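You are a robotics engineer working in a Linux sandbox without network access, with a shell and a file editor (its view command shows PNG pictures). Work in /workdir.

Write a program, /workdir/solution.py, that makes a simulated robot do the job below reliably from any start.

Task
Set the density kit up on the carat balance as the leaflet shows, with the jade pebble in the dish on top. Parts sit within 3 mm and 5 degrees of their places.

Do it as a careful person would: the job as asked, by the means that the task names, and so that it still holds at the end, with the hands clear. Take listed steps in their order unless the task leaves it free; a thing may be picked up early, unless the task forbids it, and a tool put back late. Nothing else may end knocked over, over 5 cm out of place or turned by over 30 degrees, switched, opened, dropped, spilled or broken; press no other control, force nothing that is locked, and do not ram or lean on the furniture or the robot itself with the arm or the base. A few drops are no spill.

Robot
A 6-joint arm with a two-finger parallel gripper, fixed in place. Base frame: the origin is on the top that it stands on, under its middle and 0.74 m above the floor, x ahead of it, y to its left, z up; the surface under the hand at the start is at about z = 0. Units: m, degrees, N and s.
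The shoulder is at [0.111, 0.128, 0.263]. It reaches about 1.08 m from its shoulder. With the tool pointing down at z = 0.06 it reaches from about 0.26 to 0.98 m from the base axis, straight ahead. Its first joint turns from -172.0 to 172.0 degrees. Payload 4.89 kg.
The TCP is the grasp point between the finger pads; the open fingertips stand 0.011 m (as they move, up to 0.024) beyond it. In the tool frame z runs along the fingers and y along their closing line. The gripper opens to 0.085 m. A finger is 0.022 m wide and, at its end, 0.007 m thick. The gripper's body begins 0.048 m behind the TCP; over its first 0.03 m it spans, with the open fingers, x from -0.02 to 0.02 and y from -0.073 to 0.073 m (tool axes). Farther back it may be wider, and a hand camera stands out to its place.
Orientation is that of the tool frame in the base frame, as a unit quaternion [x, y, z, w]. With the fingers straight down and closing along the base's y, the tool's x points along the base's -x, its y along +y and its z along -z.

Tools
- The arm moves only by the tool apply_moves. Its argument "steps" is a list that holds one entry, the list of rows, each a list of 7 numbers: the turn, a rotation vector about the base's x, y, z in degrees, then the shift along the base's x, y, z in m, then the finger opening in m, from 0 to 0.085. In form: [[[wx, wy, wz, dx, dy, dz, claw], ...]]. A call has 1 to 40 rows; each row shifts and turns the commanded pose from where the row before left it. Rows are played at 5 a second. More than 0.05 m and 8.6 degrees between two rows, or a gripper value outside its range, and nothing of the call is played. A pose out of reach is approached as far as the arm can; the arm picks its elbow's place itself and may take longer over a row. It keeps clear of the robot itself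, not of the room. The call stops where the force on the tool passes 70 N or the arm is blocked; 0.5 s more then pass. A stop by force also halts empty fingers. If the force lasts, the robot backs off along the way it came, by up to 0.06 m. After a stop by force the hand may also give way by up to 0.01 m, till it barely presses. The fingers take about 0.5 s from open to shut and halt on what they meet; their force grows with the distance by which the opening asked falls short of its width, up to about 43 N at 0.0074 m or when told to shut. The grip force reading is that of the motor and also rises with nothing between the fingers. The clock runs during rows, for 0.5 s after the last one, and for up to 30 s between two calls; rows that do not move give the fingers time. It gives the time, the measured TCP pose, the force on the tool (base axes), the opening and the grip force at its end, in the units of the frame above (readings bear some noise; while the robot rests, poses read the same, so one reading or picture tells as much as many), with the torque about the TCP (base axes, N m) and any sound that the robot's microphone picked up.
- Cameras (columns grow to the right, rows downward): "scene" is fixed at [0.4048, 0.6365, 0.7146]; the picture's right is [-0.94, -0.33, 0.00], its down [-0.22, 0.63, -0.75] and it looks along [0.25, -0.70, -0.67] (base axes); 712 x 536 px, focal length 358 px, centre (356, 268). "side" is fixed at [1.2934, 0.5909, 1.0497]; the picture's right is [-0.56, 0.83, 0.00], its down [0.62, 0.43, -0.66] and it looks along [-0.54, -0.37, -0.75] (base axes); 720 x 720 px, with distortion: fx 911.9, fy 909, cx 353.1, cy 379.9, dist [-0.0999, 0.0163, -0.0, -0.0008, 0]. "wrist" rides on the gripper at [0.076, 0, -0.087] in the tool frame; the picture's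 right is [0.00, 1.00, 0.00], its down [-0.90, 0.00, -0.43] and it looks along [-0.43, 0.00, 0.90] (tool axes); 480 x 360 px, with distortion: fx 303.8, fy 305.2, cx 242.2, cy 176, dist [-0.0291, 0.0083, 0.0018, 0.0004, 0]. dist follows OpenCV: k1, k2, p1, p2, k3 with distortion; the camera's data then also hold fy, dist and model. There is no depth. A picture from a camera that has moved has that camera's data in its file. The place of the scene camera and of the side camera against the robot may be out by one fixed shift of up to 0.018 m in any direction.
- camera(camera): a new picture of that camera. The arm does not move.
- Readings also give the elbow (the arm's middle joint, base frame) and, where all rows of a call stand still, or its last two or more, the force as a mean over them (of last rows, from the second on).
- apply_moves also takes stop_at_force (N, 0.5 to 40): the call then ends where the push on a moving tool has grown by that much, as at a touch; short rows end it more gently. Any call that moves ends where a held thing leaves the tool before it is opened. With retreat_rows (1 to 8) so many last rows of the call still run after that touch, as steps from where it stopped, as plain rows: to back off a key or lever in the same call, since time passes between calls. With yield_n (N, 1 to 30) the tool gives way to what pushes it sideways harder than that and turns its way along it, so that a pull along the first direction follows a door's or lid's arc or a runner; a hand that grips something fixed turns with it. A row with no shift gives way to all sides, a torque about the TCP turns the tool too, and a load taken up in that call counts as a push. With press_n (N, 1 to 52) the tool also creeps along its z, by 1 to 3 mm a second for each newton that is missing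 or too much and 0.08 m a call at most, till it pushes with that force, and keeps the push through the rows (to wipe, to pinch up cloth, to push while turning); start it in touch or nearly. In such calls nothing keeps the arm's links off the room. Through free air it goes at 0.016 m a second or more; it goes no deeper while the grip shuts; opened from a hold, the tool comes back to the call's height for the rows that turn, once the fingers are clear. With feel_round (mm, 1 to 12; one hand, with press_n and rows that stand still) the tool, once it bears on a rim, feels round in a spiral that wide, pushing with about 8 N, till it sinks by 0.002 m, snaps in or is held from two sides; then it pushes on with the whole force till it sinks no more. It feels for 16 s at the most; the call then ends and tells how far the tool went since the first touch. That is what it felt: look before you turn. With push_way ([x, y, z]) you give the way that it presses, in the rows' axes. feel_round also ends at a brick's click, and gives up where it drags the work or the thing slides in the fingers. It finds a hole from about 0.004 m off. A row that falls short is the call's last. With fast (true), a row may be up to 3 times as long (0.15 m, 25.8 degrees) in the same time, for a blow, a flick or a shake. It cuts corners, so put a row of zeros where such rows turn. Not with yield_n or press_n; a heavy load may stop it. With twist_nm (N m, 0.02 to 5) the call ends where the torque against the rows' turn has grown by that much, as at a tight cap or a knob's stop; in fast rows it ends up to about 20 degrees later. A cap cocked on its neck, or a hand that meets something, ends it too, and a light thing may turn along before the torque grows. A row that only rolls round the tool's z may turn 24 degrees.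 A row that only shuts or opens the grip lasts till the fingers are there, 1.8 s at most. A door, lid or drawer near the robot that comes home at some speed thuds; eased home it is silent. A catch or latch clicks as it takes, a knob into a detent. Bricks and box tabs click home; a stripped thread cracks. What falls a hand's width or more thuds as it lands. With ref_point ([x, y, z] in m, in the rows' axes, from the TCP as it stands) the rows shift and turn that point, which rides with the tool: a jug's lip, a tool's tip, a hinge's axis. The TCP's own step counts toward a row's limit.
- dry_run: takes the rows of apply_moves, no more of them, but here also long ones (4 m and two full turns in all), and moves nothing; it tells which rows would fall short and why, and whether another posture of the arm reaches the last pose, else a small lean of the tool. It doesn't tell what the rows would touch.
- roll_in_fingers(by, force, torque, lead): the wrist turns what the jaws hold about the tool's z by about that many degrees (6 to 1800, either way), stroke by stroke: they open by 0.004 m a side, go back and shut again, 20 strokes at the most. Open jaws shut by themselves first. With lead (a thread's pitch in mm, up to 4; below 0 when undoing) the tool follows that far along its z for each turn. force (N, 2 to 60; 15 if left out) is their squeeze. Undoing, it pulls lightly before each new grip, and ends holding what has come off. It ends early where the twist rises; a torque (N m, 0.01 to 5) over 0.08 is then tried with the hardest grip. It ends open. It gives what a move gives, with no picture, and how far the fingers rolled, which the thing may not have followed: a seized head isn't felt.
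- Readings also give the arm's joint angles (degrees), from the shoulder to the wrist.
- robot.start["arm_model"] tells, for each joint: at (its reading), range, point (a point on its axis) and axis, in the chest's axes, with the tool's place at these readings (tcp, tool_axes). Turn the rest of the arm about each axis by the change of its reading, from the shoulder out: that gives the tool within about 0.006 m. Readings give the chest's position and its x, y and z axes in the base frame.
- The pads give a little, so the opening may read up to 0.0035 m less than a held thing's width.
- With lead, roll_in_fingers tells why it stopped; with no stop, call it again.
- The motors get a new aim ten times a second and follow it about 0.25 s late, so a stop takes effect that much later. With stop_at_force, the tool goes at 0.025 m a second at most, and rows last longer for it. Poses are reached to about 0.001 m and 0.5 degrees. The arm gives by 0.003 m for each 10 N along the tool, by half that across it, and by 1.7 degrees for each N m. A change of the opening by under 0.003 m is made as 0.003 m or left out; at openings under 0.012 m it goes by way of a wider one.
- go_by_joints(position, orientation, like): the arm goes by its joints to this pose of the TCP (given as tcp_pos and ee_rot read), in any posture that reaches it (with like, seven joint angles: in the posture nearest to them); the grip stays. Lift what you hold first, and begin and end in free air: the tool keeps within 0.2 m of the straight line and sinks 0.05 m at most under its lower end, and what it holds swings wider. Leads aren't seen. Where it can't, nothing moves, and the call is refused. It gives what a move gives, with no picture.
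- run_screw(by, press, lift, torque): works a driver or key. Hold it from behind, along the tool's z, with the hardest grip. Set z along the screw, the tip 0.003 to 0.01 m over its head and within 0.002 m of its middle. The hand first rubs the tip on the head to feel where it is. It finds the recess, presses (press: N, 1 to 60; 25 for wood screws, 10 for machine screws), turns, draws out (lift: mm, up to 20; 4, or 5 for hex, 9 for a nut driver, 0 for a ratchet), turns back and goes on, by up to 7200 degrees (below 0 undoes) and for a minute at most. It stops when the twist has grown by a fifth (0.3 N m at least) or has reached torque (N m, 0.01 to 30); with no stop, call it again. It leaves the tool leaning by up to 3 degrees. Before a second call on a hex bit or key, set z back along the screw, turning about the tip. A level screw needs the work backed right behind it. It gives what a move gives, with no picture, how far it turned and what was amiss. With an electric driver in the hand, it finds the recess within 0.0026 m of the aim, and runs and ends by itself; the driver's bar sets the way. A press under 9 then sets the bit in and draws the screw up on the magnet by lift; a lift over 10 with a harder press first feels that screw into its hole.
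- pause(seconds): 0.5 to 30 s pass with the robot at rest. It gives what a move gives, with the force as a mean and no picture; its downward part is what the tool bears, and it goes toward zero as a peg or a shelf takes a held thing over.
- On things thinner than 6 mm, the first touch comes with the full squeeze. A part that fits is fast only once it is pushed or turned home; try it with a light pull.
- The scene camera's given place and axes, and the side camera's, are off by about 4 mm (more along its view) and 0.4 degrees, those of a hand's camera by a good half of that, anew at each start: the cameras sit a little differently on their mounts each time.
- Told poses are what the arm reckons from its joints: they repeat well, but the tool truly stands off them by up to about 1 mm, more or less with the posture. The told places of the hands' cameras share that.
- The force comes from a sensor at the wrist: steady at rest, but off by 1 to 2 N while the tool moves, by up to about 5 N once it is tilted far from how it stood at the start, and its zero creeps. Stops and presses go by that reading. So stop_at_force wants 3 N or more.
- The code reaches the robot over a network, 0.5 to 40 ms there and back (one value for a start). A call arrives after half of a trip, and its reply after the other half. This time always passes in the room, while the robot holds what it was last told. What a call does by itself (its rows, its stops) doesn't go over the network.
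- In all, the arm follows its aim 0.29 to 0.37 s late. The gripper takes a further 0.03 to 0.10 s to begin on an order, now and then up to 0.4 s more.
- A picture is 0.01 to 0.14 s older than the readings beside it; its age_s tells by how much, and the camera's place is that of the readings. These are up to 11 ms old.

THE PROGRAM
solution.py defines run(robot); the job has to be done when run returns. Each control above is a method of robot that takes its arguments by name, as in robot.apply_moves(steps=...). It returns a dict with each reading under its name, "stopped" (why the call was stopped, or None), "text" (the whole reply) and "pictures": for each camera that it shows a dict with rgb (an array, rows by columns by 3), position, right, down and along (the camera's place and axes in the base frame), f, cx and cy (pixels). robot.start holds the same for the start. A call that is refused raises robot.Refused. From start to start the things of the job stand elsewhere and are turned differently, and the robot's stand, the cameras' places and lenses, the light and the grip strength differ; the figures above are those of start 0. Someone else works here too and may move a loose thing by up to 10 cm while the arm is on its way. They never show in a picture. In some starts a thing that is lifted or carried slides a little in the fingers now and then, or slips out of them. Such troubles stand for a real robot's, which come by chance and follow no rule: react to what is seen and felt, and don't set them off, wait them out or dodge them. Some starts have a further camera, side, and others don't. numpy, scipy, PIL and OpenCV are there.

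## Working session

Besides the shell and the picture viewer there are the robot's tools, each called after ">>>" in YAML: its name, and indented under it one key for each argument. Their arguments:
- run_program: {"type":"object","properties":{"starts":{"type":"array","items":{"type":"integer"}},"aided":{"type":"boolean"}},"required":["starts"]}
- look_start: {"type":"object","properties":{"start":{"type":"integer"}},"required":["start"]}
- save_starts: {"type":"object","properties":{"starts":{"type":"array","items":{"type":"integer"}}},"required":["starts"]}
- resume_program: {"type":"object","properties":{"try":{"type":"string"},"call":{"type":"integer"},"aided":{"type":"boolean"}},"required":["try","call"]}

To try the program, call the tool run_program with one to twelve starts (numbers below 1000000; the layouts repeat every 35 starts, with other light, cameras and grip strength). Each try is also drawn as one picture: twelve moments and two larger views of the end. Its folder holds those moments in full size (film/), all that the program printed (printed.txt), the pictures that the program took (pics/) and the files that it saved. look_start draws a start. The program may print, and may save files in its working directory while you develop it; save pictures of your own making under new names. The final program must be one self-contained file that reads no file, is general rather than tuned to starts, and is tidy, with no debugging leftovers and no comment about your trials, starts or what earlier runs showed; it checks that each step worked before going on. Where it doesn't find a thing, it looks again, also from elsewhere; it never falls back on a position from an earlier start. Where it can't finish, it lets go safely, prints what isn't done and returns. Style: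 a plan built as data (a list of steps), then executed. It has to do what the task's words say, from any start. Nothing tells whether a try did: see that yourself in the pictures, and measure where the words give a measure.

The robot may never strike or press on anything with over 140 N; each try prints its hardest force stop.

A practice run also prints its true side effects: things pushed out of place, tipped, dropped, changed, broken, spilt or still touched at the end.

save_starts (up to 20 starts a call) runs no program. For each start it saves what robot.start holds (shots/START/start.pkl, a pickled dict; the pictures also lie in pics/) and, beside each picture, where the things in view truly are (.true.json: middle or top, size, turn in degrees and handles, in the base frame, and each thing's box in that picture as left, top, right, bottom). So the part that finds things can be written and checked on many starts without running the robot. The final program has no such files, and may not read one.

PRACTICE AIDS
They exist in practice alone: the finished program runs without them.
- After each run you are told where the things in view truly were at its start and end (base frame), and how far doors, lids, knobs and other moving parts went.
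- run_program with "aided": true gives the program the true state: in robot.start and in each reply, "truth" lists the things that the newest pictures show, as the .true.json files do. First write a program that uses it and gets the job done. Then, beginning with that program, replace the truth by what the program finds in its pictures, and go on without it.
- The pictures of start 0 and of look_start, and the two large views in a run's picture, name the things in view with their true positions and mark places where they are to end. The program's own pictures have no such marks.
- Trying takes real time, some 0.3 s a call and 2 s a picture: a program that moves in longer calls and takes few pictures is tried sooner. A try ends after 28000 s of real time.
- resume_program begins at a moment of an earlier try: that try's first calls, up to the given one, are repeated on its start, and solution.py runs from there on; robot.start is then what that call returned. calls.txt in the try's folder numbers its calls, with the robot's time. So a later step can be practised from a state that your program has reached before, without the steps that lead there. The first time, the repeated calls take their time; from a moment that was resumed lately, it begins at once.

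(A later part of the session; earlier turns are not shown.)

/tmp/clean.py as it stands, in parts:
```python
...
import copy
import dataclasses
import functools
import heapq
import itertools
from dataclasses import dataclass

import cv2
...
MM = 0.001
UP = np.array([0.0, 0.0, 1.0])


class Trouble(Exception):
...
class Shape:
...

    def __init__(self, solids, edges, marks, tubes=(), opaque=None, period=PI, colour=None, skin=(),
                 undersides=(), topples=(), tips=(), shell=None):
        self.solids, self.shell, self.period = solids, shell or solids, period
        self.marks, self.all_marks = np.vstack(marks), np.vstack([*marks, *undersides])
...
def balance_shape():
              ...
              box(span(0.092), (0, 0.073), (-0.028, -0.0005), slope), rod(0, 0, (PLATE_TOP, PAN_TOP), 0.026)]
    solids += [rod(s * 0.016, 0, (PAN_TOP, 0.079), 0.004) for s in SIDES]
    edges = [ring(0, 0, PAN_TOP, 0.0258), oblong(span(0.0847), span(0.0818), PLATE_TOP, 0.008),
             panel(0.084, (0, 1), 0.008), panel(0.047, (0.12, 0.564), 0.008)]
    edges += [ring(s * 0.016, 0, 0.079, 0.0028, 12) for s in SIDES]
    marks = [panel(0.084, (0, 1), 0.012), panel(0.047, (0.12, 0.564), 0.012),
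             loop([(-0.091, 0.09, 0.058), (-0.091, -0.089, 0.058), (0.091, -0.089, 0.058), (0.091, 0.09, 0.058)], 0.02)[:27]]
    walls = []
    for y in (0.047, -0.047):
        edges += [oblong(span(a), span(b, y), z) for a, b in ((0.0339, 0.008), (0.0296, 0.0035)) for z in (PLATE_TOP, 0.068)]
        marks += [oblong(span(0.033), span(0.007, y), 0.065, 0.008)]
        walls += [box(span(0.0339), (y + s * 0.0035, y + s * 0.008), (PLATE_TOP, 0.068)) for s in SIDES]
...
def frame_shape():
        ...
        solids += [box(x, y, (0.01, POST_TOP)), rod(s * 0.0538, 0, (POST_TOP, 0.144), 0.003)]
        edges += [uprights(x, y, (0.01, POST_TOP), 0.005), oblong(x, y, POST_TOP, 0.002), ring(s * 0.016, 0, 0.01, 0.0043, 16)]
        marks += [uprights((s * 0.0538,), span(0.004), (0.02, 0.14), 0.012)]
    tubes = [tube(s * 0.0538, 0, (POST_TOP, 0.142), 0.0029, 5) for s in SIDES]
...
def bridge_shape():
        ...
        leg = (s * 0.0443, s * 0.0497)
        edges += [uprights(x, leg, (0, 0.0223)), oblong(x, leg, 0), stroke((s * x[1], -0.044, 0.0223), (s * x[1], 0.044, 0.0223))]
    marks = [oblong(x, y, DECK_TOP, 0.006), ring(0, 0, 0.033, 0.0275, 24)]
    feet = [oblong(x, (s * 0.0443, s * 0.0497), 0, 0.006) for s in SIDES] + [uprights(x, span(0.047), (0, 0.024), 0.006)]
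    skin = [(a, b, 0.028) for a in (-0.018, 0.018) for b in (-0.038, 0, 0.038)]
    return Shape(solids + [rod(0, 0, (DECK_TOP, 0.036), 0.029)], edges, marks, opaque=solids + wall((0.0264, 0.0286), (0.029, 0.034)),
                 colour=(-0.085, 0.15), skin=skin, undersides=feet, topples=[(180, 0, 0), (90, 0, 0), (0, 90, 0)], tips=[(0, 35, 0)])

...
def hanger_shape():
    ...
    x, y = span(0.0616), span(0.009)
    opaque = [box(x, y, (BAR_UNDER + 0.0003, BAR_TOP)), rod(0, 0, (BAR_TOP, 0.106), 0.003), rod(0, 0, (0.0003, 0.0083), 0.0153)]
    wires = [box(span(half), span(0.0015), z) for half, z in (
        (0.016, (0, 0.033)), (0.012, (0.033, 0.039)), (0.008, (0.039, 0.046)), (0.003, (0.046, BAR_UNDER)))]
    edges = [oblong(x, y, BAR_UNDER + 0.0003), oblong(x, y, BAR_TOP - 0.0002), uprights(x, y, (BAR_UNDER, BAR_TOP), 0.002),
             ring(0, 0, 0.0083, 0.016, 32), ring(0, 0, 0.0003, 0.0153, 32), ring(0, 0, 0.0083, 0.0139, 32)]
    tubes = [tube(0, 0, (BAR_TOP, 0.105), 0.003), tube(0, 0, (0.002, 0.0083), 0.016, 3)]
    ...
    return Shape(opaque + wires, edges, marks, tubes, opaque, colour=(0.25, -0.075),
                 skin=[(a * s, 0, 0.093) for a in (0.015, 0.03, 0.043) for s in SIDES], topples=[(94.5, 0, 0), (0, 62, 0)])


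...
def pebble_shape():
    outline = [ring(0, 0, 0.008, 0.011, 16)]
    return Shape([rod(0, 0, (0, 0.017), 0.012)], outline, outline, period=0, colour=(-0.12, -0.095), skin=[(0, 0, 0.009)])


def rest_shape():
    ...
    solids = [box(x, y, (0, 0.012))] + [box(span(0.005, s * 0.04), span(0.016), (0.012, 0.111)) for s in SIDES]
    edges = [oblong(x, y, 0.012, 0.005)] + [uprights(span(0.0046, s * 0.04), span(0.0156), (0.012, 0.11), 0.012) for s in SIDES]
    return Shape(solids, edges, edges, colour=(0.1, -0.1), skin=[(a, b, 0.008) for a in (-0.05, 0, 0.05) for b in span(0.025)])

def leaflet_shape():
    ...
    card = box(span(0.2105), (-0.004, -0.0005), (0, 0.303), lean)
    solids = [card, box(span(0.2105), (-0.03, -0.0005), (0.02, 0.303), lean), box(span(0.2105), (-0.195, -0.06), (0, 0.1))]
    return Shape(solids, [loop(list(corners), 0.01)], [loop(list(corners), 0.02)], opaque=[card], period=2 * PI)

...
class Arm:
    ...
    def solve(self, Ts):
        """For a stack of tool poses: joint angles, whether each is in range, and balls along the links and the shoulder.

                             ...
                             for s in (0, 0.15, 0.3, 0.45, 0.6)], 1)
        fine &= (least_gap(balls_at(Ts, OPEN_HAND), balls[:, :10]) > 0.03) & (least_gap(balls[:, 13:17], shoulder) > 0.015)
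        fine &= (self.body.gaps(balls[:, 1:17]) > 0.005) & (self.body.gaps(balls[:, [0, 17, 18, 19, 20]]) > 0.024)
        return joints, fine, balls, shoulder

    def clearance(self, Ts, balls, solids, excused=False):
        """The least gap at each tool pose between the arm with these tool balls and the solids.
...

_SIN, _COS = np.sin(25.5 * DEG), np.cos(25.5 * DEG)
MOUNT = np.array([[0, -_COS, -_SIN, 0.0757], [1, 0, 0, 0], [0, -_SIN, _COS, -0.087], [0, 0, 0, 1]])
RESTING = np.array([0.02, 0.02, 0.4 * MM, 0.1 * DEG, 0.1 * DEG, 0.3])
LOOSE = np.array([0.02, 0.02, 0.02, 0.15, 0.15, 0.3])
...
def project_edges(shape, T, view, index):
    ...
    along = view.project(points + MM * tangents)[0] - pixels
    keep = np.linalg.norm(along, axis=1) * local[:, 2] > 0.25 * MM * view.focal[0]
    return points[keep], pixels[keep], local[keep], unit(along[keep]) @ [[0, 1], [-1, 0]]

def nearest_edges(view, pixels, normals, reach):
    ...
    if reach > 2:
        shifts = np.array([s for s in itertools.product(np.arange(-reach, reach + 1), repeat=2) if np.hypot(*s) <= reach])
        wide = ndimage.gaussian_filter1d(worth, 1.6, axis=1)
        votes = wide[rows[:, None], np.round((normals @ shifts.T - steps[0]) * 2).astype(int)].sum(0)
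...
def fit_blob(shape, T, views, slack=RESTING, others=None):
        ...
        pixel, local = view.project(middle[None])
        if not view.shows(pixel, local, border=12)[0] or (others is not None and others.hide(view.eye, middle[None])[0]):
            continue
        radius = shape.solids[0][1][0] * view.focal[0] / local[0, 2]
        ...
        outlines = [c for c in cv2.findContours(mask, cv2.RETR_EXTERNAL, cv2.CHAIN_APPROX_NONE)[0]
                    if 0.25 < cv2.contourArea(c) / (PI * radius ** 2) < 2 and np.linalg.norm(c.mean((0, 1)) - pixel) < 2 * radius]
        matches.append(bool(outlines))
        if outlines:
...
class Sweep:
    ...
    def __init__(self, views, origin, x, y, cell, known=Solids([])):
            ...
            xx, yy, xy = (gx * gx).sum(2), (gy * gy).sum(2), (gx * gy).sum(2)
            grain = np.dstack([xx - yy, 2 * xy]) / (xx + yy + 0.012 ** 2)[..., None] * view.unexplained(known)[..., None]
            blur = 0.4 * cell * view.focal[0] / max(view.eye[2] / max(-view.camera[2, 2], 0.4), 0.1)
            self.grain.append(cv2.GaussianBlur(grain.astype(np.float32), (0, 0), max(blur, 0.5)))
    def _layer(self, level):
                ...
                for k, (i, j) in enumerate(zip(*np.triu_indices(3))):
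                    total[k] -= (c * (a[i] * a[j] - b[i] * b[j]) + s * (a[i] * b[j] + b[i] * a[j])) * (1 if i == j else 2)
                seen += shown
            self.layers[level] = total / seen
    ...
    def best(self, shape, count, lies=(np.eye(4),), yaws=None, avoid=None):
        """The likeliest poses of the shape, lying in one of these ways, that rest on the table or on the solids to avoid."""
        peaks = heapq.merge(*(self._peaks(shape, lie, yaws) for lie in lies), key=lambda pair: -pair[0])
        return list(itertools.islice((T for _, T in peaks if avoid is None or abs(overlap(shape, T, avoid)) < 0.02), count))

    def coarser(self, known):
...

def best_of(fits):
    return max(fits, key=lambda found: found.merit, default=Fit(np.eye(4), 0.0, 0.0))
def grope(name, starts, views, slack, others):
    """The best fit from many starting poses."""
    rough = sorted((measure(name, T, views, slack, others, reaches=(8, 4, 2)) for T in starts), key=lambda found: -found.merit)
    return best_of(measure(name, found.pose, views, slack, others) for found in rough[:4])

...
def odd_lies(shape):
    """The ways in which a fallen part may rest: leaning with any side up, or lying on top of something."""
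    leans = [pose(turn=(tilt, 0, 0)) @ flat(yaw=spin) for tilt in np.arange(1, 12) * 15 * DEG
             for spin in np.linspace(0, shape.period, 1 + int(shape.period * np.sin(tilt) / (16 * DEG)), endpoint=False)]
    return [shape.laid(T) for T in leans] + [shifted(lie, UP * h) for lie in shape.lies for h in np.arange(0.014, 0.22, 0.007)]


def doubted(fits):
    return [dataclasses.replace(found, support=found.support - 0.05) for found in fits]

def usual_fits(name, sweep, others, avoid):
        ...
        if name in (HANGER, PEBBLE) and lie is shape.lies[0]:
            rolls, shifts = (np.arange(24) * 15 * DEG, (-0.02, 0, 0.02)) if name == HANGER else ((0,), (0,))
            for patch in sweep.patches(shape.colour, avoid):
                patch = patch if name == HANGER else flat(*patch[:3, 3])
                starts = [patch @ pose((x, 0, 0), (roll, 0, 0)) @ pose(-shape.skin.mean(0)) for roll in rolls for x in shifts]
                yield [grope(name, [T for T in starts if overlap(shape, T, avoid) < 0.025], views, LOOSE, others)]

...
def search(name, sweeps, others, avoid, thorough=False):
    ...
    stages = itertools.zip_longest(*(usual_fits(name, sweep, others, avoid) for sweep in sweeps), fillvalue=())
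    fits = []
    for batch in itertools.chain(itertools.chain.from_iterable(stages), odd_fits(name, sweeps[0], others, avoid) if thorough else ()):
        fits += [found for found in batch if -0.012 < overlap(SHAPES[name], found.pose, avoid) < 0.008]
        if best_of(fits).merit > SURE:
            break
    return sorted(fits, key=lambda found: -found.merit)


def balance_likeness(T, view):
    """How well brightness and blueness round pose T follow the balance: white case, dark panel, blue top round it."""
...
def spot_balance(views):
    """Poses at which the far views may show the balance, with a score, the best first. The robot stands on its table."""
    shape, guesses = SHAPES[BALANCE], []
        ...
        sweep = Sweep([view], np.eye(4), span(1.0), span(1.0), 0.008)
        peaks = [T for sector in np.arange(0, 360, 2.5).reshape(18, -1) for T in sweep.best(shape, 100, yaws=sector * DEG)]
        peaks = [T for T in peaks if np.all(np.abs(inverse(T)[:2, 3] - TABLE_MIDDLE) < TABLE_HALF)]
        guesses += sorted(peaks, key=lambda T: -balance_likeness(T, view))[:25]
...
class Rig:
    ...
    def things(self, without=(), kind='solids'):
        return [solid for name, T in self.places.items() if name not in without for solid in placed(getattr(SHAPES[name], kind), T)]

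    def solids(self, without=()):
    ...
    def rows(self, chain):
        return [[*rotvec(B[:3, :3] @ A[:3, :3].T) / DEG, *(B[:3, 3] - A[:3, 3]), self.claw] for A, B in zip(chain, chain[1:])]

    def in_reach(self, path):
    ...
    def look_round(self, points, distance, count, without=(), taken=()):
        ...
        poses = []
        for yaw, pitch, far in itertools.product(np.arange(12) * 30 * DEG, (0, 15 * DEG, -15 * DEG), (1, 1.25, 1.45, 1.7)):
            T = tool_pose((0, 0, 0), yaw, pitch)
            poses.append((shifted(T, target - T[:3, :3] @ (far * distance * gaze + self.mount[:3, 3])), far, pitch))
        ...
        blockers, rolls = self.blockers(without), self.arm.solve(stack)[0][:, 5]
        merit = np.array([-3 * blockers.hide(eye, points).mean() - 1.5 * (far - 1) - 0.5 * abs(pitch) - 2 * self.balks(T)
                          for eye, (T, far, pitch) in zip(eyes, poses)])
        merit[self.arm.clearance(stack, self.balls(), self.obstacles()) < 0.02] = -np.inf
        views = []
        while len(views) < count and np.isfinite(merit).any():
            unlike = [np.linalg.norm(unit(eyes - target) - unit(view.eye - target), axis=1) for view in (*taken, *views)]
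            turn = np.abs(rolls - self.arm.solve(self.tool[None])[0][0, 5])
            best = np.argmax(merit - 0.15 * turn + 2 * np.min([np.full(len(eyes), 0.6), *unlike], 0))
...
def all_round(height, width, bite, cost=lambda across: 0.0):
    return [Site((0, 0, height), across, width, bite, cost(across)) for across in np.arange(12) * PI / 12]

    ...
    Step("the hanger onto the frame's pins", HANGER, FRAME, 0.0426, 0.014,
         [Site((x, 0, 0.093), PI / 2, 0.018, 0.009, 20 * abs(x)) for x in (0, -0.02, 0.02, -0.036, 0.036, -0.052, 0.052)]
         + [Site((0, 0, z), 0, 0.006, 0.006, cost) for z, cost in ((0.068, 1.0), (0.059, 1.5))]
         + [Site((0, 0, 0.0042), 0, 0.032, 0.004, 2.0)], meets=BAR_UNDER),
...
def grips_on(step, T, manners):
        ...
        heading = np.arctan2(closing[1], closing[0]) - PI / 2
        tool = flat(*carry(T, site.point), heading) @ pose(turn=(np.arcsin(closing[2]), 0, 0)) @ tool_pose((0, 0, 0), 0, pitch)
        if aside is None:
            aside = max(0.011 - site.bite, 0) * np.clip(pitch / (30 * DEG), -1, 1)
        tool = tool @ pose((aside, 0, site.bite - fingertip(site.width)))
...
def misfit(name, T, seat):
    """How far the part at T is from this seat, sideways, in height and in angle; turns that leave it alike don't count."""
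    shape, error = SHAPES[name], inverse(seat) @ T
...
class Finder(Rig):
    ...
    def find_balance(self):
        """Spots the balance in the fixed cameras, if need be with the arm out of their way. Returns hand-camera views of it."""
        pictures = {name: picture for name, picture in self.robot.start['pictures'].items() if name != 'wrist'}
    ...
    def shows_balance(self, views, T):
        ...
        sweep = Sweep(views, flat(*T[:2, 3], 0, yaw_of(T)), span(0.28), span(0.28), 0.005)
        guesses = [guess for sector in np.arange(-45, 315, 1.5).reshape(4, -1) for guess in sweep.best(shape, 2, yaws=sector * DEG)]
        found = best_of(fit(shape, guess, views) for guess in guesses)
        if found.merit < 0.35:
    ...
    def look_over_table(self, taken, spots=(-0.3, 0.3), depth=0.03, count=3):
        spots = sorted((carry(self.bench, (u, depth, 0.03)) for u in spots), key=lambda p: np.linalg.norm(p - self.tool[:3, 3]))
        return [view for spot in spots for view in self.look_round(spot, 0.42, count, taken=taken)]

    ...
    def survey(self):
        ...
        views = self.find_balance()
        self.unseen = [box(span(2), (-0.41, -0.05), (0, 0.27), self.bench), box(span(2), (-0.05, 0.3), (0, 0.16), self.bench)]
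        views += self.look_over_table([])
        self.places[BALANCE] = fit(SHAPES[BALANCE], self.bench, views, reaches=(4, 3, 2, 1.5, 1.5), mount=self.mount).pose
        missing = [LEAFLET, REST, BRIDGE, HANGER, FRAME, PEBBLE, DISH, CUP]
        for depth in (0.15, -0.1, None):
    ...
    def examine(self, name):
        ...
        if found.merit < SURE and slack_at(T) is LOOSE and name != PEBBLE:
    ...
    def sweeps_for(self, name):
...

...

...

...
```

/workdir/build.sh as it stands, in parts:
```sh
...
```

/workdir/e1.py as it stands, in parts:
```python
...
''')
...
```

```bash
cd /workdir && python final.py /tmp/before.py && cat > /tmp/e5.py <<'EOF'
import sys; sys.path.insert(0,'/workdir')
from ed import sub
S=sub
# header, imports
S('a_geom.py','import dataclasses\n','')
S('a_geom.py','from dataclasses import dataclass\n','from dataclasses import dataclass, replace\n')
for f in ('e_search.py','h_find.py','i_pick.py'): S(f,'dataclasses.replace(','replace(',0)
S('d_vision.py','''_SIN, _COS = np.sin(25.5 * DEG), np.cos(25.5 * DEG)
MOUNT = np.array([[0, -_COS, -_SIN, 0.0757], [1, 0, 0, 0], [0, -_SIN, _COS, -0.087], [0, 0, 0, 1]])
''','')
S('x_debug.py','LOG = []\n','''LOG = []
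_SIN, _COS = np.sin(25.5 * DEG), np.cos(25.5 * DEG)
MOUNT = np.array([[0, -_COS, -_SIN, 0.0757], [1, 0, 0, 0], [0, -_SIN, _COS, -0.087], [0, 0, 0, 1]])
''')
# shapes
f='b_things.py'
S(f,'''    marks = [panel(0.084, (0, 1), 0.012), panel(0.047, (0.12, 0.564), 0.012),
             loop([(-0.091, 0.09, 0.058), (-0.091, -0.089, 0.058), (0.091, -0.089, 0.058), (0.091, 0.09, 0.058)], 0.02)[:27]]
''','''    corners = [(-0.091, 0.09, 0.058), (-0.091, -0.089, 0.058), (0.091, -0.089, 0.058), (0.091, 0.09, 0.058)]
    marks = [panel(0.084, (0, 1), 0.012), panel(0.047, (0.12, 0.564), 0.012), loop(corners, 0.02)[:27]]
''')
S(f,'''for a, b in ((0.0339, 0.008), (0.0296, 0.0035)) for z in (PLATE_TOP, 0.068)]''','''for a, b in ((0.0339, 0.008), (0.0296, 0.0035))
                  for z in (PLATE_TOP, 0.068)]''')
S(f,'''oblong(x, y, POST_TOP, 0.002), ring(s * 0.016''','''oblong(x, y, POST_TOP, 0.002),
                  ring(s * 0.016''')
S(f,'''oblong(x, leg, 0), stroke((s * x[1]''','''oblong(x, leg, 0),
                  stroke((s * x[1]''')
S(f,''' for s in SIDES] + [uprights(x, span(0.047), (0, 0.024), 0.006)]''',''' for s in SIDES]
    feet += [uprights(x, span(0.047), (0, 0.024), 0.006)]''')
S(f,'''edges, marks, opaque=solids + wall((0.0264, 0.0286), (0.029, 0.034)),
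                 colour=(-0.085, 0.15), skin=skin, undersides=feet, topples=''','''edges, marks,
                 opaque=solids + wall((0.0264, 0.0286), (0.029, 0.034)), colour=(-0.085, 0.15), skin=skin,
                 undersides=feet, topples=''')
S(f,'''rod(0, 0, (BAR_TOP, 0.106), 0.003), rod(0, 0, (0.0003''','''rod(0, 0, (BAR_TOP, 0.106), 0.003),
              rod(0, 0, (0.0003''')
S(f,'''oblong(x, y, BAR_TOP - 0.0002), uprights(''','''oblong(x, y, BAR_TOP - 0.0002),
             uprights(''')
S(f,'''for s in SIDES], topples=[(94.5''','''for s in SIDES],
                 topples=[(94.5''')
S(f,'''period=0, colour=(-0.12, -0.095), skin=''','''period=0, colour=(-0.12, -0.095),
                 skin=''')
S(f,'''[oblong(x, y, 0.012, 0.005)] + [uprights(''','''[oblong(x, y, 0.012, 0.005)]
    edges += [uprights(''')
S(f,'''    return Shape(solids, edges, edges, colour=(0.1, -0.1), skin=[(a, b, 0.008) for a in (-0.05, 0, 0.05) for b in span(0.025)])''',
'''    skin = [(a, b, 0.008) for a in (-0.05, 0, 0.05) for b in span(0.025)]
    return Shape(solids, edges, edges, colour=(0.1, -0.1), skin=skin)''')
S(f,'''(0.02, 0.303), lean), box(''','''(0.02, 0.303), lean),
              box(''')
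# arm
f='c_arm.py'
S(f,'"""For a stack of tool poses: joint angles, whether each is in range, and balls along the links and the shoulder.','"""For a stack of tool poses: joint angles, whether each is in range, and balls along links and shoulder.')
S(f,'''        fine &= (least_gap(balls_at(Ts, OPEN_HAND), balls[:, :10]) > 0.03) & (least_gap(balls[:, 13:17], shoulder) > 0.015)
''','''        fine &= least_gap(balls_at(Ts, OPEN_HAND), balls[:, :10]) > 0.03
        fine &= least_gap(balls[:, 13:17], shoulder) > 0.015
''')
# vision
f='d_vision.py'
S(f,'''        shifts = np.array([s for s in itertools.product(np.arange(-reach, reach + 1), repeat=2) if np.hypot(*s) <= reach])
''','''        shifts = np.array(list(itertools.product(np.arange(-reach, reach + 1), repeat=2)))
        shifts = shifts[np.hypot(*shifts.T) <= reach]
''')
S(f,'''        if not view.shows(pixel, local, border=12)[0] or (others is not None and others.hide(view.eye, middle[None])[0]):
''','''        hidden = others is not None and others.hide(view.eye, middle[None])[0]
        if hidden or not view.shows(pixel, local, border=12)[0]:
''')
S(f,'''(PI * radius ** 2) < 2 and np.linalg''','''(PI * radius ** 2) < 2
                    and np.linalg''')
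f='e_search.py'
S(f,'''[..., None] * view.unexplained(known)[..., None]''','''[..., None]
            grain *= view.unexplained(known)[..., None]''')
S(f,'''                    total[k] -= (c * (a[i] * a[j] - b[i] * b[j]) + s * (a[i] * b[j] + b[i] * a[j])) * (1 if i == j else 2)
''','''                    term = c * (a[i] * a[j] - b[i] * b[j]) + s * (a[i] * b[j] + b[i] * a[j])
                    total[k] -= term * (1 if i == j else 2)
''')
S(f,'"""The likeliest poses of the shape, lying in one of these ways, that rest on the table or on the solids to avoid."""','"""The likeliest poses of the shape, lying in one of these ways on the table or on the solids to avoid."""')
S(f,'''        return list(itertools.islice((T for _, T in peaks if avoid is None or abs(overlap(shape, T, avoid)) < 0.02), count))
''','''        resting = (T for _, T in peaks if avoid is None or abs(overlap(shape, T, avoid)) < 0.02)
        return list(itertools.islice(resting, count))
''')
S(f,'''    rough = sorted((measure(name, T, views, slack, others, reaches=(8, 4, 2)) for T in starts), key=lambda found: -found.merit)
''','''    rough = ranked(measure(name, T, views, slack, others, reaches=(8, 4, 2)) for T in starts)
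''')
S(f,'''def best_of(fits):''','''def ranked(fits):
    return sorted(fits, key=lambda found: -found.merit)


def best_of(fits):''')
S(f,'''    return sorted(fits, key=lambda found: -found.merit)


def balance_likeness''','''    return ranked(fits)


def balance_likeness''')
S(f,'''    leans = [pose(turn=(tilt, 0, 0)) @ flat(yaw=spin) for tilt in np.arange(1, 12) * 15 * DEG
             for spin in np.linspace(0, shape.period, 1 + int(shape.period * np.sin(tilt) / (16 * DEG)), endpoint=False)]
    return [shape.laid(T) for T in leans] + [shifted(lie, UP * h) for lie in shape.lies for h in np.arange(0.014, 0.22, 0.007)]
''','''    leans = []
    for tilt in np.arange(1, 12) * 15 * DEG:
        spins = np.linspace(0, shape.period, 1 + int(shape.period * np.sin(tilt) / (16 * DEG)), endpoint=False)
        leans += [shape.laid(pose(turn=(tilt, 0, 0)) @ flat(yaw=spin)) for spin in spins]
    return leans + [shifted(lie, UP * h) for lie in shape.lies for h in np.arange(0.014, 0.22, 0.007)]
''')
S(f,'''@ pose(-shape.skin.mean(0)) for roll in rolls''','''@ pose(-shape.skin.mean(0))
                          for roll in rolls''')
S(f,'''    fits = []
    for batch in itertools.chain(itertools.chain.from_iterable(stages), odd_fits(name, sweeps[0], others, avoid) if thorough else ()):
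''','''    last_resort = odd_fits(name, sweeps[0], others, avoid) if thorough else ()
    fits = []
    for batch in itertools.chain(itertools.chain.from_iterable(stages), last_resort):
''')
S(f,'"""Poses at which the far views may show the balance, with a score, the best first. The robot stands on its table."""','"""Scored poses at which the far views may show the balance, the best first. The robot stands on its table."""')
S(f,'''.reshape(18, -1) for T in sweep.best''','''.reshape(18, -1)
                 for T in sweep.best''')
# rig
f='f_rig.py'
S(f,'''if name not in without for solid in placed''','''if name not in without
                for solid in placed''')
S(f,'''self.claw] for A, B in zip(chain''','''self.claw]
                for A, B in zip(chain''')
S(f,'''        for yaw, pitch, far in itertools.product(np.arange(12) * 30 * DEG, (0, 15 * DEG, -15 * DEG), (1, 1.25, 1.45, 1.7)):
''','''        for yaw, pitch, far in itertools.product(HEADINGS[::2], (0, 15 * DEG, -15 * DEG), (1, 1.25, 1.45, 1.7)):
''')
S('a_geom.py','''UP = np.array([0.0, 0.0, 1.0])
''','''UP = np.array([0.0, 0.0, 1.0])
HEADINGS = np.arange(24) * 15 * DEG
''')
S(f,''' - 0.5 * abs(pitch) - 2 * self.balks(T)
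                          for eye, (T, far, pitch) in zip(eyes, poses)])
''',''' - 0.5 * abs(pitch)
                          - 2 * self.balks(T) for eye, (T, far, pitch) in zip(eyes, poses)])
''')
S(f,''', axis=1) for view in (*taken, *views)]''',''', axis=1)
                      for view in (*taken, *views)]''')
f='g_plan.py'
S(f,'''20 * abs(x)) for x in (0,''','''20 * abs(x))
          for x in (0,''')
S(f,'''        tool = flat(*carry(T, site.point), heading) @ pose(turn=(np.arcsin(closing[2]), 0, 0)) @ tool_pose((0, 0, 0), 0, pitch)
''','''        tool = flat(*carry(T, site.point), heading) @ pose(turn=(np.arcsin(closing[2]), 0, 0))
        tool = tool @ tool_pose((0, 0, 0), 0, pitch)
''')
f='h_find.py'
S(f,'"""How far the part at T is from this seat, sideways, in height and in angle; turns that leave it alike don\'t count."""','"""How far the part at T is from this seat: sideways, in height, and in angle but for turns that leave it alike."""')
S(f,'"""Spots the balance in the fixed cameras, if need be with the arm out of their way. Returns hand-camera views of it."""','"""Spots the balance in the fixed cameras, if need be with the arm out of their way. Returns near views."""')
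S(f,'''.reshape(4, -1) for guess in sweep''','''.reshape(4, -1)
                   for guess in sweep''')
S(f,'''        spots = sorted((carry(self.bench, (u, depth, 0.03)) for u in spots), key=lambda p: np.linalg.norm(p - self.tool[:3, 3]))
''','''        spots = [carry(self.bench, (u, depth, 0.03)) for u in spots]
        spots.sort(key=lambda spot: np.linalg.norm(spot - self.tool[:3, 3]))
''')
S(f,'''(0, 0.27), self.bench), box(span(2), (-0.05''','''(0, 0.27), self.bench),
                       box(span(2), (-0.05''')
S(f,'''        self.places[BALANCE] = fit(SHAPES[BALANCE], self.bench, views, reaches=(4, 3, 2, 1.5, 1.5), mount=self.mount).pose
''','''        found = fit(SHAPES[BALANCE], self.bench, views, reaches=(4, 3, 2, 1.5, 1.5), mount=self.mount)
        self.places[BALANCE] = found.pose
''')
S(f,'''            found = best_of([found, grope(name, around(T, span(0.006), span(0.006), (-0.005, 0.002, 0.009)), views, LOOSE, others)])
''','''            starts = around(T, span(0.006), span(0.006), (-0.005, 0.002, 0.009))
            found = best_of([found, grope(name, starts, views, LOOSE, others)])
''')
S(f,'"""Takes pictures round the thing\'s last place, then all over the table, and gives sweeps of the table and the balance."""','"""Takes pictures round the thing\'s last place, then all over the table. Gives sweeps of table and balance."""')
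S(f,'''            yield Sweep(views, shifted(self.bench, centre - self.bench[:3, 3]), span(0.26), span(0.26), 0.004), top(views)
''','''            origin = shifted(self.bench, centre - self.bench[:3, 3])
            yield Sweep(views, origin, span(0.26), span(0.26), 0.004), top(views)
''')
S(f,'"""Looks for a thing that isn\'t where it was, and checks what may be it from close by. False if it isn\'t found."""','"""Looks for a thing that isn\'t where it was, and checks what may be it from close by. True if it is found."""')
S(f,'''                if found.merit > DOUBTFUL and len(tried) < 2 * count and all(misfit(name, found.pose, T)[0] > 0.008 for T in tried):
''','''                untried = all(misfit(name, found.pose, T)[0] > 0.008 for T in tried)
                if found.merit > DOUBTFUL and untried and len(tried) < 2 * count:
''')
S(f,'"""Measures a part that isn\'t seated from close by, and finds the things again that have gone from their places."""','"""Measures a loose part from close by, and finds the things again that have gone from their places."""')
S(f,'''views, SEATED, self.blockers([name]), reaches=''','''views, SEATED, self.blockers([name]),
                        reaches=''')
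f='i_pick.py'
S(f,'"""What the tool\'s lean speaks against this grip on a part at T; inf if it is too much or the table is in the way."""','"""The cost of the tool\'s lean for this grip on a part at T; inf if it is too much or the table is in the way."""')
S(f,'"""How a part is turned on its target: a round one till the jaws close along x, the pebble till the tool is upright."""','"""A part\'s turn on its target: a round one till the jaws close along x, the pebble till the tool is upright."""')
S(f,'''for other, P in self.places.items() if other not in (name, LEAFLET)])''','''for other, P in self.places.items()
                          if other not in (name, LEAFLET)])''')
S(f,'"""What speaks against this grip on the part at T, on the way in and straight up with it; inf if it can\'t be had."""','"""The cost of this grip on the part at T, on the way in and straight up with it; inf if there is no room."""')
S(f,'''        poses = np.array(way + line(tool, shifted(tool, rise), 0.015) + line(way[-1], shifted(backed(tool), 0.5 * rise), 0.015))
''','''        poses = np.array(way + line(tool, shifted(tool, rise), 0.015)
                         + line(way[-1], shifted(backed(tool), 0.5 * rise), 0.015))
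''')
S(f,'''        if not fine[poses[:, 2, 3] < max(way[-1][2, 3], tool[2, 3] + 0.05) + MM].all() or heights(links[0], np.eye(4))[0] < 0.015:
''','''        needed = poses[:, 2, 3] < max(way[-1][2, 3], tool[2, 3] + 0.05) + MM
        if not fine[needed].all() or heights(links[0], np.eye(4))[0] < 0.015:
''')
S(f,'''for target in targets if np.isfinite(cost''','''for target in targets
                    if np.isfinite(cost''')
S(f,'"""Spots clear of the rest, in easy reach and near this point: for each the poses of a part that lies as given."""','"""Free spots in easy reach and near this point: for each, the poses of a part that lies as given."""')
S(f,'''            if room[index] > max(need, 0.06) and len(spots) < 5 and all(np.linalg.norm(grid[index] - s) > 0.08 for s in spots):
''','''            distinct = all(np.linalg.norm(grid[index] - spot) > 0.08 for spot in spots)
            if room[index] > max(need, 0.06) and distinct and len(spots) < 5:
''')
S(f,'''        solids, roll = Solids([TABLE] + self.solids([name])), self.arm.solve(self.tool[None])[0][0, 5]
        for T in sorted(poses, key=lambda T: 5 * T[2, 2] + 0.1 * abs(self.arm.solve(T[None])[0][0, 5] - roll) + self.balks(T)):
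''','''        solids, roll = Solids([TABLE] + self.solids([name])), self.arm.roll(self.tool)
        for T in sorted(poses, key=lambda T: 5 * T[2, 2] + 0.1 * abs(self.arm.roll(T) - roll) + self.balks(T)):
''')
S('c_arm.py','''    def clearance(self''','''    def roll(self, T):
        """The angle of the last joint at this tool pose."""
        return self.solve(T[None])[0][0, 5]

    def clearance(self''')
S('f_rig.py','''np.abs(rolls - self.arm.solve(self.tool[None])[0][0, 5])''','''np.abs(rolls - self.arm.roll(self.tool))''')
S(f,'''            gaps = solids.gaps(np.array([body + np.r_[share * push + 0.002 * UP, 0] for share in np.linspace(0, 1, 10)]))
''','''            gaps = solids.gaps(np.array([body + (*share * push[:2], 0.002, 0) for share in np.linspace(0, 1, 10)]))
''')
S(f,'np.arange(24) * 15 * DEG','HEADINGS',0)
S(f,'for turn in np.arange(12) * PI / 6]','for turn in HEADINGS[::2]]')
S('e_search.py','np.arange(24) * 15 * DEG','HEADINGS',0)
S('j_job.py','np.arange(12) * 30 * DEG','HEADINGS[::2]',0)
S('g_plan.py','np.arange(12) * PI / 12','HEADINGS[:12]',0)
f='i_ride.py'
S(f,'''            for near in itertools.product(*(range(max(at - 1, 0), min(at + 2, size)) for at, size in zip(cell, risk.shape))):
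''','''            ranges = [range(max(at - 1, 0), min(at + 2, size)) for at, size in zip(cell, risk.shape)]
            for near in itertools.product(*ranges):
''')
S(f,'"""A grid round the way from A to B: its size, the cells of A and B, and a function that gives the cells\' tool poses."""','"""A grid round the way from A to B: its size, the cells of A and B, and a function from cells to tool poses."""')
S(f,'''        relief = Relief(np.vstack([grown(moved_balls(SHAPES[name].balls, T), 0 if name in (BALANCE, *self.seated) else 0.013)
''','''        fixed = (BALANCE, *self.seated)
        relief = Relief(np.vstack([grown(moved_balls(SHAPES[name].balls, T), 0 if name in fixed else 0.013)
''')
f='j_job.py'
S(f,'''            slid = grope(name, around(self.anchor, slides, (0,), slides + 0.002, np.arange(-12, 13, 6) * DEG), [near], SLID, others)
''','''            starts = around(self.anchor, slides, (0,), slides + 0.002, np.arange(-12, 13, 6) * DEG)
            slid = grope(name, starts, [near], SLID, others)
''')
S(f,'''            self.settle(shifted(aim, next_nudge(misses) + UP * clear) @ inverse(self.in_hand), carry(self.in_hand, joint))
''','''            over = shifted(aim, next_nudge(misses) + UP * clear)
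            self.settle(over @ inverse(self.in_hand), carry(self.in_hand, joint))
''')
S(f,'"""The fingers don\'t fit into the dish. One of them passes just above its rim and pushes the pebble to the middle.','"""The fingers don\'t fit into the dish. One passes just above its rim and pushes the pebble to the middle.')
S(f,'''                self.play(timed(line(self.tool, shifted(self.tool, -UP * heights(self.balls(), self.tool)[0])), NEAR), stop_at_force=4)
''','''                on_table = shifted(self.tool, -UP * heights(self.balls(), self.tool)[0])
                self.play(timed(line(self.tool, on_table), NEAR), stop_at_force=4)
''')
S(f,'''        while troubled or len(self.seated) < len(plan) or (np.linalg.norm(self.pebble_offset()) > 0.0018 and pushes < 7):
''','''        while troubled or len(self.seated) < len(plan) or pushes < 7 and np.linalg.norm(self.pebble_offset()) > 0.0018:
''')
EOF
python /tmp/e5.py && python final.py /tmp/clean.py && grep -n "" /tmp/clean.py | awk -F: '{n=$1; sub(/^[0-9]+:/,""); if (length>120) print n": "$0}'; cd /tmp && python -c "
import clean, before, numpy as np
for n in clean.SHAPES:
    a,b=clean.SHAPES[n],before.SHAPES[n]
    print(n,all(np.array_equal(getattr(a,k),getattr(b,k)) for k in ('edges','marks','all_marks','balls','tubes','skin')),np.array_equal(a.opaque.centre,b.opaque.centre), len(a.lies)==len(b.lies), np.allclose(clean.odd_lies(a),before.odd_lies(b)))
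"
```

```text
balance True True True True
leaflet True True True True
hanger rest True True True True
frame True True True True
bridge True True True True
cup True True True True
hanger True True True True
dish True True True True
pebble True True True True
```

```bash
cd /workdir && ./build.sh x_debug.py && python -c "import solution" && OMP_NUM_THREADS=1 python t_sim.py 0.4 11 3 10 | cut -c1-220
```

```text
3 FAIL there is no room to grip the dish gap -11 examine rows 2918 carry 100 >.1:30 >.18:1 0.4s  drop dish t53 [ 0.08 -0.12]
10 ok gap 2 put pebble rows 2545 carry 173 >.1:50 >.18:16 0.4s  drop frame t90 [ 0.17 -0.07]; drop cup t90 [0.19 0.14]; regrasp 0
```

>>> run_program:
  starts: [245,246,247,248,249,250,251,253,254,255,256,257]

```text
start 245: the program ran to its end; ended at 586 s after 341 calls; force stops 0; side effects: none; picture: runs/036_start245/film.png
truly, at the start (base frame, m): weighing frame middle [0.807, -0.066, 0.072], turned 159.0 degrees; beaker bridge middle [0.806, 0.062, 0.018], turned -136.0 degrees; density cup middle [0.878, 0.182, 0.035], turned -30.0 degrees; basket hanger middle [0.324, 0.176, 0.053], turned 61.0 degrees; weighing dish middle [0.419, 0.089, 0.011], turned 36.0 degrees; jade pebble middle [0.26, -0.017, 0.008], turned -126.0 degrees; leaflet middle [0.522, -0.23, 0.133], turned -176.0 degrees; hanger rest middle [0.38, -0.045, 0.056], turned 180.0 degrees; carat balance middle [0.6, 0.017, 0.04], turned 180.0 degrees
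truly, at the end (base frame, m): weighing frame middle [0.6, -0.015, 0.138], turned -180.0 degrees; beaker bridge middle [0.6, -0.015, 0.08], turned -180.0 degrees; density cup middle [0.6, -0.015, 0.128], turned -42.0 degrees; basket hanger middle [0.599, -0.015, 0.162], turned 0.0 degrees; weighing dish middle [0.6, -0.015, 0.218], turned 33.0 degrees; jade pebble middle [0.597, -0.014, 0.228], turned -147.0 degrees; carat balance middle [0.6, 0.018, 0.04], turned -180.0 degrees; hanger rest middle [0.38, -0.045, 0.056], turned 180.0 degrees; leaflet middle [0.522, -0.23, 0.133], turned -176.0 degrees
The density kit is set up, with the pebble in the dish.

start 246: the program ran to its end; ended at 561 s after 322 calls; force stops 0; side effects: none; picture: runs/036_start246/film.png
truly, at the start (base frame, m): weighing frame middle [0.841, -0.093, 0.072], turned 178.0 degrees; beaker bridge middle [0.782, 0.017, 0.018], turned 73.0 degrees; density cup middle [0.918, 0.003, 0.035], turned -14.0 degrees; basket hanger middle [0.423, 0.123, 0.053], turned -25.0 degrees; weighing dish middle [0.404, 0.031, 0.011], turned 42.0 degrees; jade pebble middle [0.309, 0.104, 0.008], turned 177.0 degrees; carat balance middle [0.6, -0.033, 0.04], turned 180.0 degrees; leaflet middle [0.697, -0.316, 0.133], turned 177.0 degrees; hanger rest middle [0.38, -0.095, 0.056], turned 180.0 degrees
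truly, at the end (base frame, m): weighing frame middle [0.6, -0.065, 0.138], turned -180.0 degrees; beaker bridge middle [0.6, -0.065, 0.08], turned 0.0 degrees; density cup middle [0.6, -0.065, 0.128], turned -30.0 degrees; basket hanger middle [0.6, -0.065, 0.162], turned 0.0 degrees; weighing dish middle [0.6, -0.065, 0.218], turned 44.0 degrees; jade pebble middle [0.601, -0.064, 0.228], turned 133.0 degrees; carat balance middle [0.6, -0.033, 0.04], turned -180.0 degrees; hanger rest middle [0.38, -0.095, 0.056], turned 180.0 degrees; leaflet middle [0.697, -0.316, 0.133], turned 177.0 degrees
The density kit is set up, with the pebble in the dish.

start 247: the program ran to its end; ended at 676 s after 376 calls; force stops 0; side effects: none; picture: runs/036_start247/film.png
truly, at the start (base frame, m): weighing frame middle [0.692, -0.012, 0.072], turned -141.0 degrees; beaker bridge middle [0.894, -0.199, 0.018], turned 93.0 degrees; density cup middle [0.789, -0.059, 0.035], turned -84.0 degrees; basket hanger middle [0.282, 0.098, 0.053], turned -89.0 degrees; weighing dish middle [0.367, 0.158, 0.011], turned 4.0 degrees; jade pebble middle [0.265, 0.125, 0.008], turned -142.0 degrees
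truly, at the end (base frame, m): weighing frame middle [0.499, -0.065, 0.138], turned 180.0 degrees; beaker bridge middle [0.5, -0.065, 0.08], turned 0.0 degrees; density cup middle [0.499, -0.064, 0.128], turned -89.0 degrees; basket hanger middle [0.499, -0.065, 0.162], turned -180.0 degrees; weighing dish middle [0.499, -0.065, 0.218], turned -30.0 degrees; jade pebble middle [0.498, -0.065, 0.228], turned -156.0 degrees; carat balance middle [0.5, -0.033, 0.04], turned 180.0 degrees; leaflet middle [0.413, -0.279, 0.133], turned -180.0 degrees; hanger rest middle [0.28, -0.095, 0.056], turned 180.0 degrees
the arm stopped on its way (stopped in row 15: the held thing left the tool; the commanded pose is now the measured one); trying again
[29|79] event bridge slipped [ 0.692 -0.122  0.017]
The density kit is set up, with the pebble in the dish.

start 248: the program ran to its end; ended at 563 s after 329 calls; force stops 0; side effects: none; picture: runs/036_start248/film.png
truly, at the start (base frame, m): weighing frame middle [0.783, -0.136, 0.072], turned -177.0 degrees; beaker bridge middle [0.82, 0.02, 0.018], turned 43.0 degrees; density cup middle [0.964, -0.176, 0.035], turned 126.0 degrees; basket hanger middle [0.414, -0.169, 0.053], turned 116.0 degrees; weighing dish middle [0.448, 0.027, 0.011], turned 87.0 degrees; jade pebble middle [0.433, 0.107, 0.008], turned 174.0 degrees; carat balance middle [0.6, -0.033, 0.04], turned 180.0 degrees; hanger rest middle [0.371, -0.084, 0.056], turned 171.0 degrees
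truly, at the end (base frame, m): weighing frame middle [0.6, -0.065, 0.138], turned 180.0 degrees; beaker bridge middle [0.6, -0.065, 0.08], turned 0.0 degrees; density cup middle [0.6, -0.065, 0.128], turned 119.0 degrees; basket hanger middle [0.6, -0.065, 0.162], turned 180.0 degrees; weighing dish middle [0.6, -0.065, 0.218], turned 89.0 degrees; jade pebble middle [0.599, -0.065, 0.228], turned 170.0 degrees; carat balance middle [0.6, -0.032, 0.04], turned 180.0 degrees; hanger rest middle [0.371, -0.084, 0.056], turned 171.0 degrees; leaflet middle [0.527, -0.359, 0.133], turned -179.0 degrees
The density kit is set up, with the pebble in the dish.

start 249: the program ran to its end; ended at 550 s after 313 calls; force stops 0; side effects: none; picture: runs/036_start249/film.png
truly, at the start (base frame, m): weighing frame middle [0.845, -0.087, 0.072], turned -167.0 degrees; beaker bridge middle [0.785, 0.01, 0.018], turned 109.0 degrees; density cup middle [0.894, 0.11, 0.035], turned -98.0 degrees; basket hanger middle [0.326, -0.18, 0.053], turned -20.0 degrees; weighing dish middle [0.31, 0.127, 0.011], turned -142.0 degrees; jade pebble middle [0.352, 0.034, 0.008], turned -127.0 degrees; carat balance middle [0.6, -0.033, 0.04], turned 180.0 degrees; hanger rest middle [0.303, -0.097, 0.056], turned -155.0 degrees; leaflet middle [0.703, -0.321, 0.133], turned -164.0 degrees
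truly, at the end (base frame, m): weighing frame middle [0.6, -0.065, 0.138], turned 180.0 degrees; beaker bridge middle [0.6, -0.065, 0.08], turned 180.0 degrees; density cup middle [0.6, -0.064, 0.128], turned -117.0 degrees; basket hanger middle [0.6, -0.065, 0.162], turned 0.0 degrees; weighing dish middle [0.6, -0.065, 0.218], turned -175.0 degrees; jade pebble middle [0.599, -0.065, 0.228], turned -126.0 degrees; carat balance middle [0.6, -0.033, 0.04], turned -180.0 degrees; hanger rest middle [0.303, -0.097, 0.056], turned -155.0 degrees; leaflet middle [0.703, -0.321, 0.133], turned -164.0 degrees
The density kit is set up, with the pebble in the dish.

start 250: the program ran to its end; ended at 654 s after 373 calls; force stops 0; side effects: none; picture: runs/036_start250/film.png
truly, at the start (base frame, m): weighing frame middle [0.799, 0.071, 0.072], turned 175.0 degrees; beaker bridge middle [0.943, 0.084, 0.018], turned -127.0 degrees; density cup middle [0.811, -0.049, 0.035], turned 87.0 degrees; basket hanger middle [0.428, -0.127, 0.053], turned 164.0 degrees; weighing dish middle [0.655, 0.203, 0.011], turned -104.0 degrees; jade pebble middle [0.279, -0.048, 0.008], turned -117.0 degrees; hanger rest middle [0.38, -0.045, 0.056], turned 180.0 degrees; carat balance middle [0.6, 0.017, 0.04], turned 180.0 degrees; leaflet middle [0.54, -0.32, 0.133], turned -178.0 degrees
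truly, at the end (base frame, m): weighing frame middle [0.6, -0.015, 0.138], turned 180.0 degrees; beaker bridge middle [0.6, -0.015, 0.08], turned 0.0 degrees; density cup middle [0.6, -0.015, 0.128], turned 88.0 degrees; basket hanger middle [0.601, -0.015, 0.162], turned 180.0 degrees; weighing dish middle [0.601, -0.015, 0.218], turned -133.0 degrees; jade pebble middle [0.6, -0.015, 0.228], turned -39.0 degrees; carat balance middle [0.6, 0.018, 0.04], turned -180.0 degrees; hanger rest middle [0.38, -0.045, 0.056], turned 180.0 degrees; leaflet middle [0.54, -0.32, 0.133], turned -178.0 degrees
the arm stopped on its way (stopped in row 13: the held thing left the tool; the commanded pose is now the measured one); trying again
[29|77] event bridge slipped [0.732 0.085 0.066]
The density kit is set up, with the pebble in the dish.

start 251: the program ran to its end; ended at 633 s after 369 calls; force stops 0; side effects: none; picture: runs/036_start251/film.png
truly, at the start (base frame, m): weighing frame middle [0.788, -0.056, 0.072], turned -161.0 degrees; beaker bridge middle [0.799, 0.11, 0.018], turned -123.0 degrees; density cup middle [0.927, 0.106, 0.035], turned 57.0 degrees; basket hanger middle [0.386, -0.011, 0.053], turned -163.0 degrees; weighing dish middle [0.431, 0.024, 0.011], turned 7.0 degrees; jade pebble middle [0.314, 0.189, 0.008], turned -171.0 degrees
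truly, at the end (base frame, m): weighing frame middle [0.6, -0.015, 0.138], turned -180.0 degrees; beaker bridge middle [0.601, -0.015, 0.08], turned 180.0 degrees; density cup middle [0.6, -0.016, 0.128], turned 40.0 degrees; basket hanger middle [0.6, -0.016, 0.162], turned -180.0 degrees; weighing dish middle [0.6, -0.016, 0.218], turned -5.0 degrees; jade pebble middle [0.599, -0.016, 0.228], turned 176.0 degrees; carat balance middle [0.6, 0.017, 0.04], turned -180.0 degrees; hanger rest middle [0.39, -0.075, 0.056], turned 178.0 degrees; leaflet middle [0.676, -0.277, 0.133], turned -180.0 degrees
[33|87] event bridge not in: 0.0005 0.0044 0.9
the cup can't be seen in the same place any more; trying again
The density kit is set up, with the pebble in the dish.

start 253: the program ran to its end; ended at 598 s after 352 calls; force stops 0; side effects: none; picture: runs/036_start253/film.png
truly, at the start (base frame, m): weighing frame middle [0.214, -0.808, 0.072], turned 97.0 degrees; beaker bridge middle [0.01, -0.911, 0.018], turned -87.0 degrees; density cup middle [0.126, -0.89, 0.035], turned 170.0 degrees; basket hanger middle [0.141, -0.425, 0.053], turned -176.0 degrees; weighing dish middle [0.336, -0.241, 0.011], turned 5.0 degrees; jade pebble middle [0.356, -0.355, 0.008], turned 157.0 degrees; leaflet middle [-0.119, -0.492, 0.133], turned 92.0 degrees; carat balance middle [0.167, -0.55, 0.04], turned 90.0 degrees; hanger rest middle [0.105, -0.33, 0.056], turned 90.0 degrees
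truly, at the end (base frame, m): weighing frame middle [0.135, -0.55, 0.138], turned 90.0 degrees; beaker bridge middle [0.135, -0.55, 0.08], turned -90.0 degrees; density cup middle [0.135, -0.551, 0.128], turned 172.0 degrees; basket hanger middle [0.135, -0.55, 0.162], turned -90.0 degrees; weighing dish middle [0.135, -0.55, 0.218], turned -23.0 degrees; jade pebble middle [0.135, -0.55, 0.228], turned 128.0 degrees; carat balance middle [0.167, -0.55, 0.04], turned 90.0 degrees; leaflet middle [-0.119, -0.492, 0.133], turned 92.0 degrees; hanger rest middle [0.105, -0.33, 0.056], turned 90.0 degrees
The density kit is set up, with the pebble in the dish.

start 254: the program ran to its end; ended at 559 s after 327 calls; force stops 0; side effects: none; picture: runs/036_start254/film.png
truly, at the start (base frame, m): weighing frame middle [0.785, 0.002, 0.072], turned 179.0 degrees; beaker bridge middle [0.99, 0.166, 0.018], turned 47.0 degrees; density cup middle [0.729, 0.199, 0.035], turned -19.0 degrees; basket hanger middle [0.508, 0.233, 0.053], turned 171.0 degrees; weighing dish middle [0.362, 0.128, 0.011], turned 96.0 degrees; jade pebble middle [0.275, 0.118, 0.008], turned -177.0 degrees; carat balance middle [0.55, 0.067, 0.04], turned 180.0 degrees; hanger rest middle [0.33, 0.005, 0.056], turned 180.0 degrees; leaflet middle [0.466, -0.218, 0.133], turned 168.0 degrees
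truly, at the end (base frame, m): weighing frame middle [0.55, 0.035, 0.138], turned 180.0 degrees; beaker bridge middle [0.55, 0.035, 0.08], turned 0.0 degrees; density cup middle [0.55, 0.036, 0.128], turned -32.0 degrees; basket hanger middle [0.55, 0.034, 0.162], turned 180.0 degrees; weighing dish middle [0.549, 0.034, 0.218], turned 83.0 degrees; jade pebble middle [0.548, 0.036, 0.228], turned 178.0 degrees; carat balance middle [0.55, 0.067, 0.04], turned -180.0 degrees; hanger rest middle [0.33, 0.005, 0.056], turned 180.0 degrees; leaflet middle [0.466, -0.218, 0.133], turned 168.0 degrees
The density kit is set up, with the pebble in the dish.

start 255: the program ran to its end; ended at 570 s after 327 calls; force stops 0; side effects: none; picture: runs/036_start255/film.png
truly, at the start (base frame, m): weighing frame middle [0.717, -0.082, 0.072], turned -169.0 degrees; beaker bridge middle [0.668, 0.21, 0.018], turned 43.0 degrees; density cup middle [0.805, 0.232, 0.035], turned 69.0 degrees; basket hanger middle [0.28, 0.22, 0.053], turned 146.0 degrees; weighing dish middle [0.22, 0.239, 0.011], turned -73.0 degrees; jade pebble middle [0.269, 0.188, 0.008], turned -115.0 degrees; carat balance middle [0.5, 0.067, 0.04], turned 180.0 degrees
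truly, at the end (base frame, m): weighing frame middle [0.5, 0.035, 0.138], turned -180.0 degrees; beaker bridge middle [0.5, 0.035, 0.08], turned 0.0 degrees; density cup middle [0.5, 0.035, 0.128], turned 50.0 degrees; basket hanger middle [0.5, 0.034, 0.162], turned -180.0 degrees; weighing dish middle [0.501, 0.034, 0.218], turned -115.0 degrees; jade pebble middle [0.5, 0.035, 0.228], turned -163.0 degrees; carat balance middle [0.5, 0.067, 0.04], turned 180.0 degrees; hanger rest middle [0.28, 0.005, 0.056], turned 180.0 degrees; leaflet middle [0.419, -0.257, 0.133], turned 177.0 degrees
The density kit is set up, with the pebble in the dish.

start 256: the program ran to its end; ended at 616 s after 360 calls; force stops 0; side effects: none; picture: runs/036_start256/film.png
truly, at the start (base frame, m): weighing frame middle [0.777, -0.056, 0.072], turned 150.0 degrees; beaker bridge middle [0.73, 0.084, 0.018], turned 144.0 degrees; density cup middle [0.775, -0.23, 0.035], turned -77.0 degrees; basket hanger middle [0.342, -0.233, 0.053], turned -153.0 degrees; weighing dish middle [0.459, 0.09, 0.011], turned 38.0 degrees; jade pebble middle [0.294, -0.006, 0.008], turned -150.0 degrees; leaflet middle [0.517, -0.405, 0.133], turned 177.0 degrees; carat balance middle [0.55, -0.083, 0.04], turned 180.0 degrees; hanger rest middle [0.33, -0.145, 0.056], turned 180.0 degrees
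truly, at the end (base frame, m): weighing frame middle [0.55, -0.115, 0.138], turned -180.0 degrees; beaker bridge middle [0.55, -0.115, 0.08], turned -180.0 degrees; density cup middle [0.55, -0.115, 0.128], turned -70.0 degrees; basket hanger middle [0.55, -0.115, 0.162], turned -180.0 degrees; weighing dish middle [0.55, -0.115, 0.218], turned -11.0 degrees; jade pebble middle [0.548, -0.116, 0.228], turned -117.0 degrees; carat balance middle [0.55, -0.083, 0.04], turned -180.0 degrees; hanger rest middle [0.33, -0.145, 0.056], turned 180.0 degrees; leaflet middle [0.517, -0.405, 0.133], turned 177.0 degrees
The density kit is set up, with the pebble in the dish.

start 257: the program ran to its end; ended at 656 s after 372 calls; force stops 0; side effects: none; picture: runs/036_start257/film.png
truly, at the start (base frame, m): weighing frame middle [0.731, -0.031, 0.072], turned -159.0 degrees; beaker bridge middle [0.762, 0.095, 0.018], turned 157.0 degrees; density cup middle [0.885, 0.146, 0.035], turned -91.0 degrees; basket hanger middle [0.261, 0.113, 0.053], turned -104.0 degrees; weighing dish middle [0.539, 0.202, 0.011], turned 95.0 degrees; jade pebble middle [0.203, 0.145, 0.008], turned -116.0 degrees; carat balance middle [0.55, 0.017, 0.04], turned 180.0 degrees; leaflet middle [0.672, -0.28, 0.133], turned -174.0 degrees; hanger rest middle [0.337, 0.071, 0.056], turned -147.0 degrees
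truly, at the end (base frame, m): weighing frame middle [0.55, -0.015, 0.138], turned -179.0 degrees; beaker bridge middle [0.55, -0.015, 0.08], turned 180.0 degrees; density cup middle [0.55, -0.015, 0.128], turned -112.0 degrees; basket hanger middle [0.549, -0.014, 0.162], turned -179.0 degrees; weighing dish middle [0.549, -0.014, 0.218], turned 62.0 degrees; jade pebble middle [0.548, -0.014, 0.228], turned -168.0 degrees; carat balance middle [0.55, 0.018, 0.04], turned 180.0 degrees; hanger rest middle [0.337, 0.071, 0.056], turned -147.0 degrees; leaflet middle [0.672, -0.28, 0.133], turned -174.0 degrees
The density kit is set up, with the pebble in the dish.
```

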